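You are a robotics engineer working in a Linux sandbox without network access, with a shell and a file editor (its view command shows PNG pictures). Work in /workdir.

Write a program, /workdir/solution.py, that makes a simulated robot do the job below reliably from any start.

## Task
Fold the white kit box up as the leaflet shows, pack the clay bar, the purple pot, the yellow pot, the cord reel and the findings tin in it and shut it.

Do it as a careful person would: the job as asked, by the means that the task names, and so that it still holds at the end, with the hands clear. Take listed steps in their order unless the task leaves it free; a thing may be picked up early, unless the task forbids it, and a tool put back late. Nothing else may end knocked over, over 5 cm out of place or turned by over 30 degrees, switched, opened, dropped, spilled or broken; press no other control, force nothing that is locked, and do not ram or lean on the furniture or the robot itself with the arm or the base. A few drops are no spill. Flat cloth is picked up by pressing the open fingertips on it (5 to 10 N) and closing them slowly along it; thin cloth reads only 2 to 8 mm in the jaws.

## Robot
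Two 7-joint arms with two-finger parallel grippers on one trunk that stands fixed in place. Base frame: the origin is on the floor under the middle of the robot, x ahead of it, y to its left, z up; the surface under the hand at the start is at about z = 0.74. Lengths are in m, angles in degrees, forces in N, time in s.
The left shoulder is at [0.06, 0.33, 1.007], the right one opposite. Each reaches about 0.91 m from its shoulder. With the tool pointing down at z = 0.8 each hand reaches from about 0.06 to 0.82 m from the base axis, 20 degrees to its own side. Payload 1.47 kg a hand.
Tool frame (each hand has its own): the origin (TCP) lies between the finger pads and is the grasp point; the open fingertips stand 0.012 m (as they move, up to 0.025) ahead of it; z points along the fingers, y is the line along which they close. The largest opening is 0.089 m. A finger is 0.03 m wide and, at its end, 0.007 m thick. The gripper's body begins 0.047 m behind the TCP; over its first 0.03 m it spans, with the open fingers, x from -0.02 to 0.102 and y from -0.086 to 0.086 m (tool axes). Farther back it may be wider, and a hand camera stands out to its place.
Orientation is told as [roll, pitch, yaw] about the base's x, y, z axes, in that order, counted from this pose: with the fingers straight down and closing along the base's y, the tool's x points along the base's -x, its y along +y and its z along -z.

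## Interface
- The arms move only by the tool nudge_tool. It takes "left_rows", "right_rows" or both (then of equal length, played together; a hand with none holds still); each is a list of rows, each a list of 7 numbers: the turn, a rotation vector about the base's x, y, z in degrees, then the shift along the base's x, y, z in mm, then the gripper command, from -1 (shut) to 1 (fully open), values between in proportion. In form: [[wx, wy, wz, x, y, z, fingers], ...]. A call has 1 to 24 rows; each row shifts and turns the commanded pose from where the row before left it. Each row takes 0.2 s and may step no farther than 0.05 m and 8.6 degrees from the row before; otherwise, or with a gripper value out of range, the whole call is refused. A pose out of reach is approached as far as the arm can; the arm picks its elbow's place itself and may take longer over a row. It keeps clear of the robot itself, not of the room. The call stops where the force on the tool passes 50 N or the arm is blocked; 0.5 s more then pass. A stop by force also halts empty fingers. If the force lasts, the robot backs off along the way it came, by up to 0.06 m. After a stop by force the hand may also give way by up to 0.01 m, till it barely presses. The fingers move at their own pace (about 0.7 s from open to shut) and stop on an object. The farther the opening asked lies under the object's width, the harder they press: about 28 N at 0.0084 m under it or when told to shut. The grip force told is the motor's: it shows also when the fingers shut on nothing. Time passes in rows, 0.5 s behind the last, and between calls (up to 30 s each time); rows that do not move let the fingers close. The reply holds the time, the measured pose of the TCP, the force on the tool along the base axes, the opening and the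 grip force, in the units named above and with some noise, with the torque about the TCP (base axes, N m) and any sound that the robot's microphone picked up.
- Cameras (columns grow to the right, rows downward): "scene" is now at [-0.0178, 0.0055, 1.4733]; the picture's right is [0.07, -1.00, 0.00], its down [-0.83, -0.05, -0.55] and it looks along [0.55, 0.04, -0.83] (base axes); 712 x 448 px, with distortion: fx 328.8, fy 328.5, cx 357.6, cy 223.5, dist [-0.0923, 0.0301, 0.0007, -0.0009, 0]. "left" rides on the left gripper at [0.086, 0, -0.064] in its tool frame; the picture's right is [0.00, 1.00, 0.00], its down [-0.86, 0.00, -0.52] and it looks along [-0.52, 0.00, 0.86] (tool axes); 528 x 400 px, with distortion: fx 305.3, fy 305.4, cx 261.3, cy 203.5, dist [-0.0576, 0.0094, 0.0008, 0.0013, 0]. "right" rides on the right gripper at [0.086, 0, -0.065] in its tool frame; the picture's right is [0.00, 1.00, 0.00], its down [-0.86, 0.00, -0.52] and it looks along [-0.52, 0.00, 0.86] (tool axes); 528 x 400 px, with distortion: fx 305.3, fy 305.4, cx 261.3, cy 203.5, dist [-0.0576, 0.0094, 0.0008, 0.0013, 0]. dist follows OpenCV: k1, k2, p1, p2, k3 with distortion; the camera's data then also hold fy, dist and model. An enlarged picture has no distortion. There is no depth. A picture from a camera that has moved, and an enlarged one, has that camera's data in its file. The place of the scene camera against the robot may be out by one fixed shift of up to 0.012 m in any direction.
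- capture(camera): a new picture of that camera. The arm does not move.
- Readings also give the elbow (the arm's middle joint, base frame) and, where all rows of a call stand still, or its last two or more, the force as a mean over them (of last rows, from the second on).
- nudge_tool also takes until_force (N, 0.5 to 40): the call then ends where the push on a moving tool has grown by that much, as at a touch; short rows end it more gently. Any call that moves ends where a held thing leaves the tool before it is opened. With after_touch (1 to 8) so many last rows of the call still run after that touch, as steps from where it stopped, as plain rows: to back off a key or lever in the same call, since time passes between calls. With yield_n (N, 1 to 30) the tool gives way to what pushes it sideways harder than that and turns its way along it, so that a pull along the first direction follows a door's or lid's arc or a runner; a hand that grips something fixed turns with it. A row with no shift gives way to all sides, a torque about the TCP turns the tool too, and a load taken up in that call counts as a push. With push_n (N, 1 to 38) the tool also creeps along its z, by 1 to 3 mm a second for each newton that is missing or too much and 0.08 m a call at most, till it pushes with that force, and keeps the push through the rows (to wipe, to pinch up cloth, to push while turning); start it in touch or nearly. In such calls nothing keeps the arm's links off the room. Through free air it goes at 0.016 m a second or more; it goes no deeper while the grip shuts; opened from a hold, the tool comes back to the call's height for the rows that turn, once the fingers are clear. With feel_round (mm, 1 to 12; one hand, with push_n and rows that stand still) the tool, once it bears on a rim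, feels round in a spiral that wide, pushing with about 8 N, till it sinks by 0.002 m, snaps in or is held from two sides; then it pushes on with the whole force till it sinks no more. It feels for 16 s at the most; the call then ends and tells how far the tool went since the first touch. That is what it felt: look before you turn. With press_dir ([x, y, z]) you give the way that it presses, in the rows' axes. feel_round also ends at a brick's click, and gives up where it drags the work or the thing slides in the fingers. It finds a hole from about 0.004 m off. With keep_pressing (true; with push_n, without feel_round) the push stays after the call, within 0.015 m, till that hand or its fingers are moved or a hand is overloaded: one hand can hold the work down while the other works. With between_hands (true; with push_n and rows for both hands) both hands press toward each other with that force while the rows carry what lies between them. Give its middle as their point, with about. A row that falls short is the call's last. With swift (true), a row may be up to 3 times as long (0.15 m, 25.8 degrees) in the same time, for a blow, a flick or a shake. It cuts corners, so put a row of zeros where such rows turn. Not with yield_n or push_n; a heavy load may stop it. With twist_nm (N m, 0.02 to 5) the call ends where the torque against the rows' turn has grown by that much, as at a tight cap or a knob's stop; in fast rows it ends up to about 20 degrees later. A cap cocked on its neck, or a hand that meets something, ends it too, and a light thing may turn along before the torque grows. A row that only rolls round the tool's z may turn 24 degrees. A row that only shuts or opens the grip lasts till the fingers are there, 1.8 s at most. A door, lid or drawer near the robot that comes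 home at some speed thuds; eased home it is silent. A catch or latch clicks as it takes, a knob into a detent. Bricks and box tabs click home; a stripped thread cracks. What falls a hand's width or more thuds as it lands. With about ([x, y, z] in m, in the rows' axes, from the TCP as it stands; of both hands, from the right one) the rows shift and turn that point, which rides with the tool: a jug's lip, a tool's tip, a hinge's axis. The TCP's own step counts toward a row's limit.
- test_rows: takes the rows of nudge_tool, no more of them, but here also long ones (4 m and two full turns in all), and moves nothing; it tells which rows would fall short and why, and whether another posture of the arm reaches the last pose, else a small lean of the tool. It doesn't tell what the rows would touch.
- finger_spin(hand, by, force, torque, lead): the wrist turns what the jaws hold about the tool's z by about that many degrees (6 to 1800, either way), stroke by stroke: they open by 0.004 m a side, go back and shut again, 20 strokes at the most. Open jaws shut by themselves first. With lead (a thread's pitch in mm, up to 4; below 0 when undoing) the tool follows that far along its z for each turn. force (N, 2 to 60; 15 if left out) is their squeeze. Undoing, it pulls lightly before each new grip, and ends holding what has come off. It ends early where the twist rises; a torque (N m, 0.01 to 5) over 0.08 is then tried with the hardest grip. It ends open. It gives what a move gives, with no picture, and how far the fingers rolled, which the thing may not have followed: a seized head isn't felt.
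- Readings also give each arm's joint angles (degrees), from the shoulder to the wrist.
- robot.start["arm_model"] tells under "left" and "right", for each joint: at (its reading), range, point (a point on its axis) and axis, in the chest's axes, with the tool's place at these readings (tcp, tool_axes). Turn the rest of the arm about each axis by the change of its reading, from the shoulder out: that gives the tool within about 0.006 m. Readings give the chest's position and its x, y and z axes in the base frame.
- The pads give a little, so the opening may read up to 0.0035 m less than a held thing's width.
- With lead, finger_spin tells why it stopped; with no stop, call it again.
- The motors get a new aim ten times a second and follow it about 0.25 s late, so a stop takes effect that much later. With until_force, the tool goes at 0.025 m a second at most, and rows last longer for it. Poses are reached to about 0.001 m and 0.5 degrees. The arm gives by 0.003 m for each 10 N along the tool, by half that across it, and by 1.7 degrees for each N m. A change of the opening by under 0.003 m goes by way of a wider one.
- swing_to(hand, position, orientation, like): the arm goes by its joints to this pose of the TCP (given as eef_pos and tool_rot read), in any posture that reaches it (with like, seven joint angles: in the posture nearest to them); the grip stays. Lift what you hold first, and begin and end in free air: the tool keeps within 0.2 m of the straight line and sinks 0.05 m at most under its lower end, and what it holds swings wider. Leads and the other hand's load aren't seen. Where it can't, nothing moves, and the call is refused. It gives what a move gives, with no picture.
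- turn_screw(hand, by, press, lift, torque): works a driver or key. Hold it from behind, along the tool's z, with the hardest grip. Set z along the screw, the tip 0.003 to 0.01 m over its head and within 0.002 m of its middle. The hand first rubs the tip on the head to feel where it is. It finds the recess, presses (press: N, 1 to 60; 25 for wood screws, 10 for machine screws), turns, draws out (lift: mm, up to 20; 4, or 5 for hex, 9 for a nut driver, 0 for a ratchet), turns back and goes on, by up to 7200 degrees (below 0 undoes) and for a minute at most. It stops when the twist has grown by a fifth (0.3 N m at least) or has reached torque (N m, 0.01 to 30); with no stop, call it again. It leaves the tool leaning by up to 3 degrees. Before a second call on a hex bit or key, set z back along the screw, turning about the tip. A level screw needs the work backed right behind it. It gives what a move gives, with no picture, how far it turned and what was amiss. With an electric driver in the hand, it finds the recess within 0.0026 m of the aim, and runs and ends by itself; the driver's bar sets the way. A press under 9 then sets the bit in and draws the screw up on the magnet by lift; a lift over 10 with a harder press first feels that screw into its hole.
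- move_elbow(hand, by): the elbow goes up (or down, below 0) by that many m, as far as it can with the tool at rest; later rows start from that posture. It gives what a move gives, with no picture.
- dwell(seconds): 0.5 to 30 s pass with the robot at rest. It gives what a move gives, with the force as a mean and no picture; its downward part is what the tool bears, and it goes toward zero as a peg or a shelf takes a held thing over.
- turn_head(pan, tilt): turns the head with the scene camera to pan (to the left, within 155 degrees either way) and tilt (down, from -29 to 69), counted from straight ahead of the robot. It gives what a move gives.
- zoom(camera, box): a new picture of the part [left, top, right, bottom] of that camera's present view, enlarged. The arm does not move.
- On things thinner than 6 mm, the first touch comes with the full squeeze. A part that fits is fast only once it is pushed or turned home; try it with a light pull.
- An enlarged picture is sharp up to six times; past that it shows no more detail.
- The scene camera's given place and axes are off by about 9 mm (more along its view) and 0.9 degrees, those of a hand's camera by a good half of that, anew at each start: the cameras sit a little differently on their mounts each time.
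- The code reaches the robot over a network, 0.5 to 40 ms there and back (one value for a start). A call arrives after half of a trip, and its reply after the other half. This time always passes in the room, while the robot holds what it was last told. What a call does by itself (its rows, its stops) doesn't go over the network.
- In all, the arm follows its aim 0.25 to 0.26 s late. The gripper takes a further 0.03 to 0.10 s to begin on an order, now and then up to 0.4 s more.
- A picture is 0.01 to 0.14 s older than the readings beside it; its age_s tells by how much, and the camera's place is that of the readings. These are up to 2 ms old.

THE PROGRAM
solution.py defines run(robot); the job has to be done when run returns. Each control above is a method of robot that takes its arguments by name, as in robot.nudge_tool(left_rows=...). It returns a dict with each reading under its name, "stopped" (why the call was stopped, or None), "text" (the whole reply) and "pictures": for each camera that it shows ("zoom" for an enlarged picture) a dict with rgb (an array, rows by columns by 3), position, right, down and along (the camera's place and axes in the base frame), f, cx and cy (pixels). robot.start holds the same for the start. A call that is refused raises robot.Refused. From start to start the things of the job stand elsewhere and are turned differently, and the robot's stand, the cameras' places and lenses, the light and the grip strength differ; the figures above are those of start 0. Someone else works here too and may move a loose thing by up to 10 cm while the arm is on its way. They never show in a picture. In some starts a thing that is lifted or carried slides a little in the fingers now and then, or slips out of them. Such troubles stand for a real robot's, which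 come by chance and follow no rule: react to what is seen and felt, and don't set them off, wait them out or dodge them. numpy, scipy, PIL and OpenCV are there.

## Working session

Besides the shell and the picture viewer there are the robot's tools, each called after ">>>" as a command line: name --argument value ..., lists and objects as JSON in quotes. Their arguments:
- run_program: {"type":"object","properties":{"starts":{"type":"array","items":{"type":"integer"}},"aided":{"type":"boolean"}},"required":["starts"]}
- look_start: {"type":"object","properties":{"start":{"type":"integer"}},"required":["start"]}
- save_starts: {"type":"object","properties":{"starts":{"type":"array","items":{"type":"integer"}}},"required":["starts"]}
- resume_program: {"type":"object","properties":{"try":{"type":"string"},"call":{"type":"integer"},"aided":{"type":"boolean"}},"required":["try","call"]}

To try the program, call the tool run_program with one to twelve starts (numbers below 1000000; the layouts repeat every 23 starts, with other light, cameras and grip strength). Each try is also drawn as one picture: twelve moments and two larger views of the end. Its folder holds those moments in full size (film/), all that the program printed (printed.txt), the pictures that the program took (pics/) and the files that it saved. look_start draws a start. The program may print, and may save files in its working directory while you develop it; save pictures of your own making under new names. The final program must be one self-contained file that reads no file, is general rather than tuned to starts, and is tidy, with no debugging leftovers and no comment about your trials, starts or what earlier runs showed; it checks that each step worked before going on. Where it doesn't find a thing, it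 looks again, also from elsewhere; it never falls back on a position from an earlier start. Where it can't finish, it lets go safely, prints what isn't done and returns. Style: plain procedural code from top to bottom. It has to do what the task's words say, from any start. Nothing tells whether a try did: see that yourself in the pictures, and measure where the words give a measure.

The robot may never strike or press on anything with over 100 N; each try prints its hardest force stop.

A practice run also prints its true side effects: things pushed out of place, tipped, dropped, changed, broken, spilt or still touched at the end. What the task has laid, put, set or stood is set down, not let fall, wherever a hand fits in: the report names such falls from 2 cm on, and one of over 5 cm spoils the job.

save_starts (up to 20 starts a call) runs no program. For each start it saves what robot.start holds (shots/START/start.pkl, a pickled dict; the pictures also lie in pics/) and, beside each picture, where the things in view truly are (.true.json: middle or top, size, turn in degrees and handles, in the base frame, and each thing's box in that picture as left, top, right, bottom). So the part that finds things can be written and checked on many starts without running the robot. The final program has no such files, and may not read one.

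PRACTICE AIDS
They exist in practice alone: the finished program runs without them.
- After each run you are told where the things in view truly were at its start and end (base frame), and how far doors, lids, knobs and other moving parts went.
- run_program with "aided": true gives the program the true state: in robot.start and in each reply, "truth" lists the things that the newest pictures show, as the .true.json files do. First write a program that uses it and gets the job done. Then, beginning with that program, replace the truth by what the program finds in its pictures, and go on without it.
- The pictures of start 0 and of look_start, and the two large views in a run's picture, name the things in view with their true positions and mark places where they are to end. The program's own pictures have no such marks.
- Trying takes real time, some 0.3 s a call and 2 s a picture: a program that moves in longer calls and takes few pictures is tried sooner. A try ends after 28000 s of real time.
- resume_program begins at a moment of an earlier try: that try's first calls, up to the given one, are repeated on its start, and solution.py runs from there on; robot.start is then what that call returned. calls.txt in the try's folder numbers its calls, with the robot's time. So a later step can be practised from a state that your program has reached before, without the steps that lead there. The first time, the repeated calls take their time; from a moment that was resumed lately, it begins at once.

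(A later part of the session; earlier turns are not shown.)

View /workdir/view/a.png

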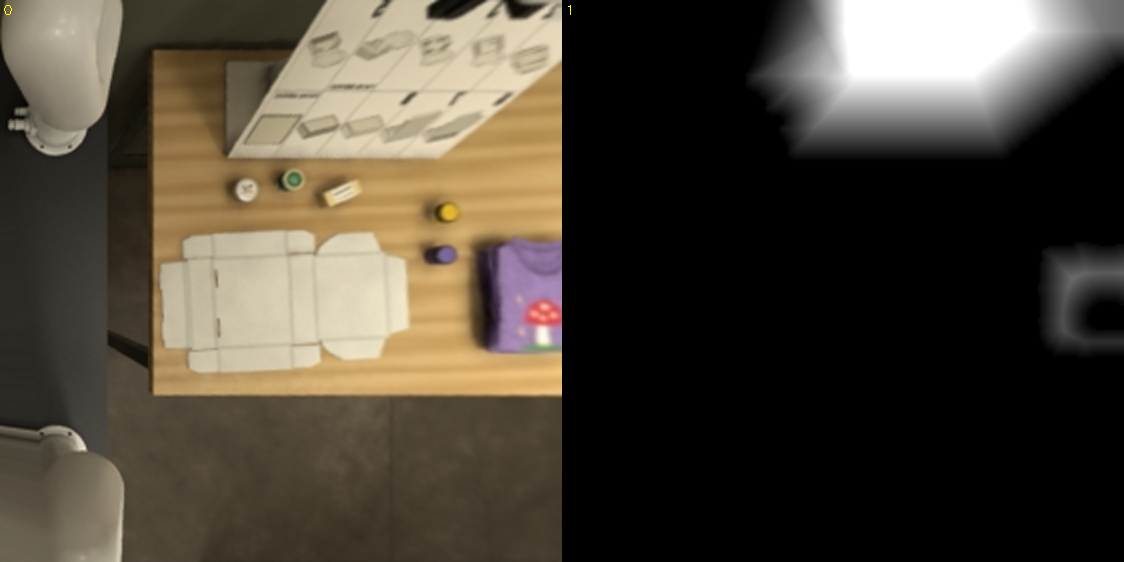

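```bash
cd /workdir && ls && wc -l src/*.py && cat src/p1.py src/p2.py
```

```text
lib0.py
lib1.py
lib2.py
main.py
pics
prog.py
runs
shots
solution.py
src
start0
steps1.py
steps2.py
tools
view
   94 src/dev.py
  220 src/p1.py
  381 src/p2.py
  144 src/p3.py
   90 src/p4.py
  191 src/p5.py
   47 src/p6.py
  197 src/p7.py
   34 src/p8.py
   24 src/p9.py
 1422 total
"""Fold the kit box, pack the five things in it and shut it.

Lengths are in mm, angles in degrees, forces in N. Unless a name says "world", places are in the box's frame:
the origin is on the table under the middle of the box's floor, x runs toward the lid and y to the left.
A hand's place is that of its fingertips. Its turn is (azimuth of its camera, lean toward +x, lean toward +y).
"""
import cv2
import numpy as np
from scipy.optimize import least_squares
from scipy.spatial.transform import Rotation

UP = np.array([0.0, 0.0, 1.0])
TOOL_DOWN = np.diag([-1.0, 1.0, -1.0])
SIGN = {"left": 1, "right": -1}
OTHER = {"left": "right", "right": "left"}
ELBOW_UP = [0, -20, 10, 115, 0, 85, 10]
WRIST_REACH = 625

S = {}  # the robot, its last readings and all that has been found out so far


# ---------------------------------------------------------------- geometry

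def sind(angle):
    return np.sin(np.radians(angle))


def cosd(angle):
    return np.cos(np.radians(angle))


def bearing(v):
    return np.degrees(np.arctan2(v[1], v[0]))


def wrapped(angle):
    return (angle + 180) % 360 - 180


def rotation(vector):
    return Rotation.from_rotvec(np.radians(vector)).as_matrix()


def about_z(angle):
    c, s = cosd(angle), sind(angle)
    return np.array([[c, -s, 0], [s, c, 0], [0, 0, 1]])


def to_world(points, box=None):
    x, y, yaw = S["box"] if box is None else box
    return np.asarray(points, float) @ about_z(yaw).T + (x, y, S["table"])


def to_box(points, box=None):
    x, y, yaw = S["box"] if box is None else box
    return (np.asarray(points, float) - (x, y, S["table"])) @ about_z(yaw)


def world_way(vector):
    return (about_z(S["box"][2]) @ np.asarray(vector, float)).tolist()


def tool_axes(turn):
    return rotation([-turn[2], turn[1], 0]) @ about_z(turn[0] - 180) @ TOOL_DOWN


def tool_turn(axes):
    back = -axes[:, 2]
    lean = back[:2] / (np.hypot(*back[:2]) + 1e-12) * np.degrees(np.arccos(min(back[2], 1)))
    return np.array([bearing(rotation([lean[1], -lean[0], 0]) @ axes[:, 0]), *lean])


def tip_ahead(grip):
    return np.interp(grip, [-1, -0.5, 0, 0.5, 1], [24, 23.3, 21.5, 17.5, 11])


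def shoulder(hand, box=None):
    """The hand's shoulder in the frame of the box, or of each of several poses of it."""
    x, y, yaw = np.transpose(S["box"] if box is None else box)
    x, y = 60 - x, 330 * SIGN[hand] - y
    return np.stack([x * cosd(yaw) + y * sind(yaw), y * cosd(yaw) - x * sind(yaw), 0 * x + 1007 - S["table"]], -1)


def stretch(hand, place, turn, box=None):
    """How much farther from the shoulder the wrist would be than is comfortable."""
    along = tool_axes(turn)[:, 2]
    arm = shoulder(hand, box) - (np.asarray(place, float) - 271 * along)
    return np.hypot(arm @ along, np.linalg.norm(np.cross(arm, along), axis=-1) - 76) - WRIST_REACH


def within_reach(hand, place, turn):
    """The turn, leant toward the shoulder as far as the place demands."""
    turn = np.array(turn, float)
    home = (shoulder(hand) - place)[:2]
    for _ in range(50):
        if stretch(hand, place, turn) <= 0:
            break
        turn[1:] += home / np.linalg.norm(home)
    return turn


# ---------------------------------------------------------------- moving

def opening(hand):
    return S["now"][hand + "_width"] * 1000


def world_tool(hand):
    """The tool's origin and axes in the world."""
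    axes = Rotation.from_euler("xyz", S["now"][hand + "_tool_rot"], degrees=True).as_matrix() @ TOOL_DOWN
    return np.array(S["now"][hand + "_eef_pos"]) * 1000, axes


def tip(hand):
    origin, axes = world_tool(hand)
    return to_box(origin + axes[:, 2] * tip_ahead(opening(hand) / 44.5 - 1))


def turn_of(hand):
    return tool_turn(about_z(-S["box"][2]) @ world_tool(hand)[1])


def force(hand):
    return about_z(-S["box"][2]) @ S["now"][hand + "_contact_force"]


def pause(seconds):
    S["now"] = S["robot"].dwell(seconds=seconds)


def play(rows, **options):
    """Play rows for one or both hands. Tells whether they ended at a touch."""
    if "press_dir" in options:
        options["press_dir"] = world_way(options["press_dir"])
    for first in range(0, len(next(iter(rows.values()))), 24):
        part = {hand + "_rows": [world_way(row[:3]) + world_way(row[3:6]) + [float(row[6])]
                                 for row in rows[hand][first:first + 24]] for hand in rows}
        reply = S["now"] = S["robot"].nudge_tool(**part, **options)
        S["clicks"] += reply["text"].count("click")
        if reply["stopped"] and "as much as was asked" in reply["stopped"]:
            return True
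        if reply["stopped"]:
            raise RuntimeError(reply["stopped"])
        if "out of reach" in reply["text"]:
            raise RuntimeError("a place was out of reach")
    return False


def shift(hand, way, rows=1, grip=None, **options):
    """Shift the hand from where it was last told to be."""
    if grip is not None:
        S["grip"][hand] = grip
    return play({hand: [[0, 0, 0, *np.divide(way, rows), S["grip"][hand]]] * rows}, **options)


def move(hand, *path, grip=None, step=40, **options):
    """Move through places (x, y, z), each of which may be followed by a turn. The camera never passes the arm."""
    if grip is not None:
        S["grip"][hand] = grip
    grip = S["grip"][hand]
    place, turn = tip(hand), turn_of(hand)
    home = bearing(shoulder(hand) - place)
    turn[0] = home + (turn[0] - home) % 360
    ahead, axes = tip_ahead(opening(hand) / 44.5 - 1), tool_axes(turn)
    origin = place - axes[:, 2] * ahead
    rows = []
    for point in path:
        goal = np.array(point[:3], float)
        aim = within_reach(hand, goal, point[3:] if len(point) > 3 else turn)
        home += wrapped(bearing(shoulder(hand) - goal) - home)
        aim[0] = home + (aim[0] - home) % 360
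        swing = np.linalg.norm(aim - turn)
        length = np.linalg.norm(goal - place) + abs(tip_ahead(grip) - ahead) / 2 + 4
        count = int(np.ceil(max(length / step, swing / 8)))
        for part in np.arange(1, count + 1) / count:
            new_axes = tool_axes(turn + (aim - turn) * part)
            new_origin = place + (goal - place) * part - new_axes[:, 2] * (ahead + (tip_ahead(grip) - ahead) * part)
            spin = Rotation.from_matrix(new_axes @ axes.T).as_rotvec(degrees=True)
            rows.append([*spin, *(new_origin - origin), grip])
            origin, axes = new_origin, new_axes
        place, turn, ahead = goal, aim, tip_ahead(grip)
    return play({hand: rows}, **options)


def travel(hand, place, turn, grip=-1, height=85):
    """Go up, across and down to a place. An elbow that has wandered sideways is first brought back."""
    x, y, z = tip(hand)
    above = (x, y, max(z, height))
    across = (place[0], place[1], max(place[2], height))
    joints = np.array(S["now"][hand + "_joint angles"])
    wandered = abs(joints[0] - joints[2]) > 32
    if z < height - 5 and (wandered or grip != S["grip"][hand]):
        move(hand, above)
    if wandered:
        joints[[0, 2]] = (joints[0] + joints[2]) / 2
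        S["now"] = S["robot"].swing_to(hand=hand, position=S["now"][hand + "_eef_pos"],
                                       orientation=S["now"][hand + "_tool_rot"], like=joints.tolist())
    move(hand, above, above, (*across, *turn), across, place, grip=grip)


def park(hand):
    """Raise the hand in front of its shoulder, where it hides nothing."""
    y = 300 if hand == "left" else min(S["box"][1], 0) - 300
    travel(hand, to_box((430, y, 1080)), (-S["box"][2], 0, 0), height=150)


def stand_by(hand):
    """Wait beside the box, out of the head's line of sight."""
    aside = about_z(bearing(S["box"]) - S["box"][2]) @ (0, 215 * SIGN[hand], 0)
    travel(hand, aside + 170 * UP, (-S["box"][2], 0, 0), height=110)


def raise_arms():
    """Bring both arms high over the table, with their elbows up."""
    for hand, s in SIGN.items():
        x, y, z = tip(hand)
        move(hand, (x, y, z + 20), (max(x, 430), s * min(s * y, 290), 370), grip=-1)
    for hand, s in SIGN.items():
        S["now"] = S["robot"].swing_to(hand=hand, position=[0.43, 0.3 * s, 1.12], orientation=[0, 0, 180],
                                       like=ELBOW_UP)


# ---------------------------------------------------------------- the card

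def mirrored(half):
    return half + [(x, -y) for x, y in reversed(half)]


def ring(outline, spacing=20):
    corners = np.array(outline, float)
    return np.concatenate([np.linspace(a, b, int(np.linalg.norm(b - a) / spacing) + 1, endpoint=False)
                           for a, b in zip(corners, np.roll(corners, -1, 0))])


def cut_card():
    """Each panel as it lies flat: what it hangs on, a point of its crease, the way out from there, its outline."""
    panels = {
        "floor": (None, (0, 0), (1, 0), mirrored([(-76.6, 89), (76.6, 89)])),
        "front": ("floor", (-76.6, 0), (-1, 0), mirrored([(-125.8, 90.5), (-76.6, 90.5)])),
        "rim": ("front", (-125.8, 0), (-1, 0), mirrored([(-132.6, 86), (-125.8, 86)])),
        "inner": ("rim", (-132.6, 0), (-1, 0), mirrored([(-179.5, 31), (-182.5, 33), (-182.5, 65), (-179.5, 67),
                                                         (-179.5, 83.3), (-132.6, 86)])),
        "back": ("floor", (76.6, 0), (1, 0), mirrored([(76.6, 89.5), (125.8, 89.5)])),
        "lid": ("back", (125.8, 0), (1, 0), mirrored([(125.8, 84.5), (268, 84.5)])),
        "flap": ("lid", (268, 0), (1, 0), mirrored([(268, 80), (308, 69)])),
    }
    for side, s in SIGN.items():
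        for name, parent, crease, way, outline in (
                ("side", "floor", (0, 89), (0, s), [(-73.3, 89), (-73.3, 138.2), (73.3, 138.2), (73.3, 89)]),
                ("front ear", side + " side", (-73.3, 0), (-1, 0),
                 [(-73.3, 92), (-133, 92), (-133, 126.5), (-113, 136.5), (-73.3, 136.5)]),
                ("back ear", side + " side", (73.3, 0), (1, 0),
                 [(73.3, 92), (129.5, 92), (129.5, 126.5), (109.5, 136.5), (73.3, 136.5)]),
                ("wing", "lid", (0, 84.5), (0, s),
                 [(131.5, 84.5), (137, 98.5), (148.5, 109.5), (161, 118), (178, 125.7), (246, 125.7), (263, 84.5)])):
            panels[side + " " + name] = (parent, (crease[0], s * crease[1]), way, [(x, s * y) for x, y in outline])
    return panels


PANELS = cut_card()


def inside(outline, points):
    """Which of the points lie within the outline."""
    x, y = points[..., 0], points[..., 1]
    odd = np.zeros(x.shape, bool)
    for (x0, y0), (x1, y1) in zip(outline, outline[1:] + outline[:1]):
        if y0 != y1:
            odd ^= ((y0 > y) != (y1 > y)) & (x < x0 + (y - y0) * (x1 - x0) / (y1 - y0))
    return odd


def edge_marks(name):
    """Points along a flat panel's cut edges, and the way out of the card at each."""
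    outline = PANELS[name][3]
    points, ways = [], []
    for a, b in zip(np.array(outline), np.roll(outline, -1, 0)):
        length = np.linalg.norm(b - a)
        out = np.array([b[1] - a[1], a[0] - b[0]]) / length
        if inside(outline, (a + b) / 2 + out / 2):
            out = -out
        for along in np.arange(2 + (length - 4) % 4 / 2, length - 1.9, 4):
            point = a + (b - a) * along / length
            if not any(inside(other[3], point + out / 2) for other in PANELS.values()):
                points.append([*point, 0])
                ways.append([*out, 0])
    return np.array(points).reshape(-1, 3), np.array(ways).reshape(-1, 3)


MARKS = {name: edge_marks(name) for name in PANELS}
BROWS = {"rim": -125.0, "lid": 268.5}  # creases that show as an edge once the panel has been turned face down


def panel_frames(folds):
    """For each panel, the turn and shift that take it from flat to folded."""
    frames = {}
    for name, (parent, crease, way, _) in PANELS.items():
        axes, origin = frames.get(parent, (np.eye(3), np.zeros(3)))
        fold = rotation(np.array([way[1], -way[0], 0]) * folds[name])
        pivot = np.array([*crease, 1.5])
        frames[name] = (axes @ fold, origin + axes @ (pivot - fold @ pivot))
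    return frames


# ---------------------------------------------------------------- pictures

def arm_shapes():
    """Both arms as rods (one end, the other, radius) in the world."""
    rods = []
    for hand in SIGN:
        origin, axes = world_tool(hand)
        x, y, z = axes.T
        wide = opening(hand) / 2
        elbow = np.array(S["now"][hand + "_elbow"]) * 1000
        rods += [(hand, origin + 22 * z + s * wide * y, origin - 30 * z + s * wide * y, 22) for s in (1, -1)]
        rods += [(hand, origin - 45 * z - (25 + wide) * y, origin - 45 * z + (25 + wide) * y, 32),
                 (hand, origin - 70 * z, origin - 70 * z + 85 * x, 35), (hand, origin - 90 * z, origin - 260 * z, 68),
                 (None, origin - 270 * z, elbow, 95), (None, elbow, np.array([60, 330 * SIGN[hand], 1007]), 80)]
    return rods


def as_view(picture, camera):
    rods = [rod[1:] for rod in arm_shapes() if rod[0] != camera]
    if camera in SIGN:
        rods += [rod[1:] for rod in arm_shapes() if rod[0] == camera][:2]
    return {"camera": camera, "rgb": np.asarray(picture["rgb"], np.float32), "arms": rods,
            "origin": np.array(picture["position"]) * 1000,
            "axes": np.array([picture["right"], picture["down"], picture["along"]]).T,
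            "focus": np.array([picture["f"], picture.get("fy", picture["f"])]),
            "middle": np.array([picture["cx"], picture["cy"]]), "lens": picture.get("dist", [0] * 5)}


def capture(camera):
    return as_view(S["robot"].capture(camera=camera)["pictures"][camera], camera)


def zoom(world_points):
    """An enlarged picture from the head that takes in these points."""
    pixels = project(S["overview"], world_points)
    height, width = S["overview"]["rgb"].shape[:2]
    low, high = pixels.min(0), pixels.max(0)
    half = np.array([width, height]) / 2 * np.clip(np.max((high - low) / (width, height)), 1 / 6, 1)
    middle = np.clip((low + high) / 2, half, (width, height) - half)
    box = [int(v) for v in (*(middle - half), *(middle + half))]
    return as_view(S["robot"].zoom(camera="scene", box=box)["pictures"]["zoom"], "scene")


def eye(view):
    """The camera's place and axes in the world, corrected for how it sits on its mount."""
    error = S["mount"][view["camera"]]
    return view["origin"] + view["axes"] @ error[:3], view["axes"] @ rotation(error[3:])


def project(view, world_points):
    origin, axes = eye(view)
    local = (world_points - origin) @ axes
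    x, y = (np.clip(local[..., k] / np.maximum(local[..., 2], 1), -1.6, 1.6) for k in (0, 1))
    k1, k2, p1, p2, k3 = view["lens"]
    r2 = x * x + y * y
    scale = 1 + r2 * (k1 + r2 * (k2 + r2 * k3))
    bent = np.stack([x * scale + 2 * p1 * x * y + p2 * (r2 + 2 * x * x),
                     y * scale + 2 * p2 * x * y + p1 * (r2 + 2 * y * y)], -1)
    return bent * view["focus"] + view["middle"]


def sample(image, pixels):
    u, v = pixels[..., 0].astype(np.float32), pixels[..., 1].astype(np.float32)
    return cv2.remap(image, u, v, cv2.INTER_LINEAR, borderMode=cv2.BORDER_REPLICATE)


def in_sight(view, world_points):
    """Which points are in the picture and not behind an arm."""
    origin = eye(view)[0]
    pixels = project(view, world_points)
    free = np.all((pixels > 4) & (pixels < np.array(view["rgb"].shape[1::-1]) - 5), -1)
    rays = world_points - origin
    rays = rays / np.linalg.norm(rays, axis=-1, keepdims=True)
    for a, b, radius in view["arms"]:
        for part in np.linspace(0, 1, int(2 * np.linalg.norm(b - a) / radius) + 2):
            ball = a + (b - a) * part - origin
            along = np.maximum(rays @ ball, 0)
            free &= ball @ ball - along ** 2 > radius ** 2
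    return free


def level_grid(centre, half, size, height):
    """World points on a level square, x along the columns and y along the rows."""
    steps = np.arange(-round(half / size), round(half / size) + 1) * size
    x, y = np.meshgrid(centre[0] + steps, centre[1] + steps)
    return np.stack([x, y, np.full(x.shape, S["table"] + height)], -1)


def from_above(view, grid):
    """The picture laid onto a level grid."""
    pixels = project(view, grid)
    middle = len(grid) // 2
    blur = 0.4 * np.linalg.norm(pixels[middle, middle + 1] - pixels[middle, middle])
    return sample(cv2.GaussianBlur(view["rgb"], (0, 0), max(blur, 0.3)), pixels)


# ---------------------------------------------------------------- seeing the box

def card_edges(view, names, box, folds):
    """Where the camera sees these panels' cut edges: each a point, one 1 mm to its darker side and one 1 mm on.

    A panel that lies shows its outline against the table. One that stands shows the dark band of the cut itself.
    """
    frames = panel_frames(folds)
    camera = to_box(eye(view)[0], box)
    marks = []
    for name in names:
        axes, origin = frames[name]
        points, ways = MARKS[name]
        borders = [(points + 3 * UP, ways, ways)]
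        if axes[2, 2] < 0.9:
            shown = ways @ axes.T @ camera > 0.3 * np.linalg.norm(camera)
            borders = [(points[shown], ways[shown], UP), (points[shown] + 3 * UP, ways[shown], -UP)]
        if axes[2, 2] < -0.5 and name in BROWS:
            out = np.tile([1.0, 0, 0], (40, 1))
            borders = [(np.linspace((BROWS[name], -78, 0), (BROWS[name], 78, 0), 40), out, out)]
        for at, out, dark in borders:
            marks += list(np.stack([at, at + dark, at + np.cross(UP, out), at + 3 * out], 1) @ axes.T + origin)
    marks = np.array(marks).reshape(-1, 4, 3)
    points = marks[:, 0]
    rays = (camera - points) / np.linalg.norm(camera - points, axis=1, keepdims=True)
    seen = in_sight(view, to_world(points, box))
    for name, (axes, origin) in frames.items():
        start, way = (points - origin) @ axes, rays @ axes
        far = (1.5 - start[:, 2]) / np.where(abs(way[:, 2]) < 1e-6, 1e-6, way[:, 2])
        seen &= ~((far > 1) & inside(PANELS[name][3], start + way * far[:, None]))
        beside = (marks[:, 3] - origin) @ axes
        seen &= ~((abs(beside[:, 2] - 1.5) < 2.5) & inside(PANELS[name][3], beside))
    return marks[seen, :3]


def find_edges(view, world_marks, span):
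    """Near each mark, where the picture falls from light to dark: that pixel, mm per pixel outward, the contrast."""
    pixels = project(view, world_marks)
    along = pixels[:, 2] - pixels[:, 0]
    along /= np.linalg.norm(along, axis=1, keepdims=True)
    out = along[:, ::-1] * (1, -1)
    out *= np.where(np.sum(out * (pixels[:, 1] - pixels[:, 0]), 1, keepdims=True) < 0, -1, 1)
    scale = view["focus"][0] / np.linalg.norm(world_marks[:, 0] - eye(view)[0], axis=1, keepdims=True)
    offsets = np.arange(-span - 2.5, span + 2.6, 0.25)
    line = pixels[:, :1] + (out * scale)[:, None] * offsets[:, None]
    blue = np.ascontiguousarray(view["rgb"][..., 2])
    profile = sum(sample(blue, line + (along * scale * k)[:, None]) for k in (-1.3, 0, 1.3)) / 3
    profile = cv2.GaussianBlur(profile, (9, 1), 1.5)
    fall = (profile[:, :-8] - profile[:, 8:])[:, 5:-5]
    fall = fall / (np.maximum(profile[:, :-8], profile[:, 8:])[:, 5:-5].max(1, keepdims=True) + 20)
    offsets = offsets[9:-9]
    peak = np.argmax((fall * (1 - 0.4 * (offsets / span) ** 2))[:, 1:-1], 1) + 1
    before, at, after = (fall[np.arange(len(fall)), peak + k] for k in (-1, 0, 1))
    found = offsets[peak] + np.clip(0.125 * (after - before) / np.maximum(2 * at - before - after, 1e-6), -0.25, 0.25)
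    return pixels[:, 0] + out * scale * found[:, None], out / scale, at


def match_edges(view, names, box, span):
    marks = card_edges(view, names, box, S["folds"])
    if len(marks) < 10:
        raise RuntimeError("the box is hidden")
    pixels, out, contrast = find_edges(view, to_world(marks, box), span)
    clear = contrast > 0.08
    return marks[clear, 0], pixels[clear], out[clear]


def misfit(view, match, box):
    points, pixels, out = match
    return np.sum((project(view, to_world(points, box)) - pixels) * out, 1)


def fit_box(view, names, box, spans):
    """The box's pose laid onto the picture's edges, and the share of the edges in sight that agree with it."""
    start = np.array(box, float)
    for span in spans:
        match = match_edges(view, names, box, span)
        box = least_squares(lambda pose: np.r_[misfit(view, match, pose), 0.1 * (pose - start)], box,
                            loss="cauchy", f_scale=span / 5).x
    return box, np.sum(abs(misfit(view, match, box)) < 1) / len(card_edges(view, names, box, S["folds"]))


def search_box(view, names, centre, reach, yaws, size):
    """How well the box can explain the picture's edges within reach of a centre, and the pose that does so."""
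    grid = level_grid(centre, reach + 345, size, 3)
    blue = cv2.GaussianBlur(np.log(from_above(view, grid)[..., 2] + 12), (0, 0), 1.2)
    slope = np.stack(np.gradient(blue)[::-1], -1)
    slope *= in_sight(view, grid)[..., None] / (np.linalg.norm(slope, axis=-1, keepdims=True) + 0.05)
    slope = cv2.GaussianBlur(slope.astype(np.float32), (0, 0), 1)
    camera, half = eye(view)[0], round(345 / size)
    best = (-1, None)
    for yaw in yaws:
        box = (centre[0], centre[1], yaw)
        rays = to_world(card_edges({**view, "arms": []}, names, box, S["folds"]), box) - camera
        flat = (camera + rays * (grid[0, 0, 2] - camera[2]) / rays[..., 2:])[..., :2] - centre[:2]
        inward = (flat[:, 2] - flat[:, 0])[:, ::-1] * (1, -1)
        inward *= (np.sign(np.sum(inward * (flat[:, 0] - flat[:, 1]), 1)) / np.linalg.norm(inward, axis=1))[:, None]
        cells = np.clip(np.round(flat[:, 0] / size).astype(int) + half, 0, 2 * half)
        shape = np.zeros((2 * half + 1, 2 * half + 1, 2), np.float32)
        np.add.at(shape, (cells[:, 1], cells[:, 0]), inward / max(len(cells), 1))
        _, score, _, (column, row) = cv2.minMaxLoc(cv2.matchTemplate(slope, shape, cv2.TM_CCORR))
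        if score > best[0]:
            best = (score, np.array([*grid[row + half, column + half, :2], yaw]))
    return best


def box_points():
    """Points along all edges and creases of the box as it is folded now."""
    rings = {name: ring(panel[3], 8) for name, panel in PANELS.items()}
    return np.concatenate([np.c_[rings[name], np.full(len(rings[name]), 1.5)] @ axes.T + origin
                           for name, (axes, origin) in panel_frames(S["folds"]).items()])


def box_picture(margin=25):
    points = to_world(box_points())
    return zoom(np.concatenate([points + margin * way for way in np.r_[np.eye(3), -np.eye(3)]]))


def family(name):
    """A panel and all that hang on it."""
    return [name] + [member for child in PANELS if PANELS[child][0] == name for member in family(child)]


def measure_fold(view, name, angles, names):
    """The angle of a panel's crease at which the named panels' edges fit the picture best."""
    def fit(angle):
        marks = to_world(card_edges(view, names, S["box"], {**S["folds"], name: angle}))
        if len(marks) < 3:
            return 0
        pixels, out, contrast = find_edges(view, marks, 2.5)
        error = np.sum((project(view, marks[:, 0]) - pixels) * out, 1)
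        return np.sum(np.clip(contrast, 0, 0.25) * np.exp(-0.5 * error ** 2)) / (len(marks) + 10)

    rough = max(angles, key=fit)
    S["folds"][name] = max(rough + np.arange(-2, 2.1, 0.5), key=fit)


def look():
    """Find the box again by its steady panels, near where it was or else farther off. Gives the picture."""
    view = box_picture()
    box, share = fit_box(view, S["steady"], S["box"], (7, 4, 2))
    if share < 0.6:
        view = box_picture(130)
        rough = search_box(view, S["steady"], S["box"], 130, S["box"][2] + np.arange(-45, 46, 3), 4)[1]
        rough = search_box(view, S["steady"], rough, 10, rough[2] + np.arange(-3, 3.1, 1), 2)[1]
        box, share = max((box, share), fit_box(view, S["steady"], rough, (5, 3, 2)), key=lambda fit: fit[1])
    if share < 0.4:
        raise RuntimeError("the box was lost from sight")
    S["box"] = box
    return view


def calibrate(views):
    """Find the flat card's pose together with how each camera sits on its mount."""
    cameras = sorted({view["camera"] for view in views})
    poses = []
    for view in views:
        rough = search_box(view, PANELS, S["box"], 55, S["box"][2] + np.arange(-5, 5.1, 1), 2.5)[1]
        poses.append(fit_box(view, PANELS, rough, (10, 7))[0])

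    def misfits(guess):
        S["box"] = guess[:3]
        S["mount"].update(zip(cameras, guess[3:].reshape(-1, 6)))
        belief = guess[3:].reshape(-1, 6) / (20, 20, 20, 2, 2, 2)
        return np.concatenate([misfit(view, match, S["box"]) for view, match in zip(views, matches)] + list(belief))

    guess = np.r_[S["box"], np.zeros(6 * len(cameras))]
    for span, loss in ((7, "soft_l1"), (5, "cauchy"), (3, "cauchy"), (2, "cauchy")):
        matches = [match_edges(view, PANELS, pose, span) for view, pose in zip(views, poses)]
        guess = least_squares(misfits, guess, loss=loss, f_scale=span / 5, x_scale="jac").x
        errors = misfits(guess)
        poses = [S["box"]] * len(views)
    return np.mean(abs(errors) < 1)


def find_box():
    """Look round for the flat card, feel how high the table is and fix the card's pose from several sides."""
    for pan, tilt in ((-5, 52), (-45, 50), (35, 50), (-5, 35)):
        S["now"] = S["robot"].turn_head(pan=pan, tilt=tilt)
        score, S["box"] = search_box(capture("scene"), PANELS, np.array([550, 9.0 * pan]), 400, range(-180, 180, 4), 5)
        if score > 0.35:
            break
    else:
        raise RuntimeError("the flat box was not found")
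    S["now"] = S["robot"].turn_head(pan=bearing(S["box"]) - 8, tilt=52)
    park("right")
    S["overview"] = capture("scene")
    views = [box_picture(50)]
    for hand in SIGN:
        for ahead, aside, swing in ((-70, 0, 90), (90, 0, 90), (10, -30, -90)):
            place = about_z(bearing(S["box"]) - S["box"][2]) @ (ahead, aside * SIGN[hand], 210)
            travel(hand, place, (swing * -SIGN[hand] - S["box"][2], 0, 0), grip=1)
            pause(0.5)
            views.append(capture(hand))
        if hand == "left":
            travel(hand, (0, 0, 25), (0, 0, 0))
            if not shift(hand, (0, 0, -45), 20, until_force=3):
                raise RuntimeError("the table was not felt")
            S["table"] += tip(hand)[2] - 3.3
        park(hand)
    if calibrate(views) < 0.7:
        raise RuntimeError("the pictures of the flat box do not agree")
```

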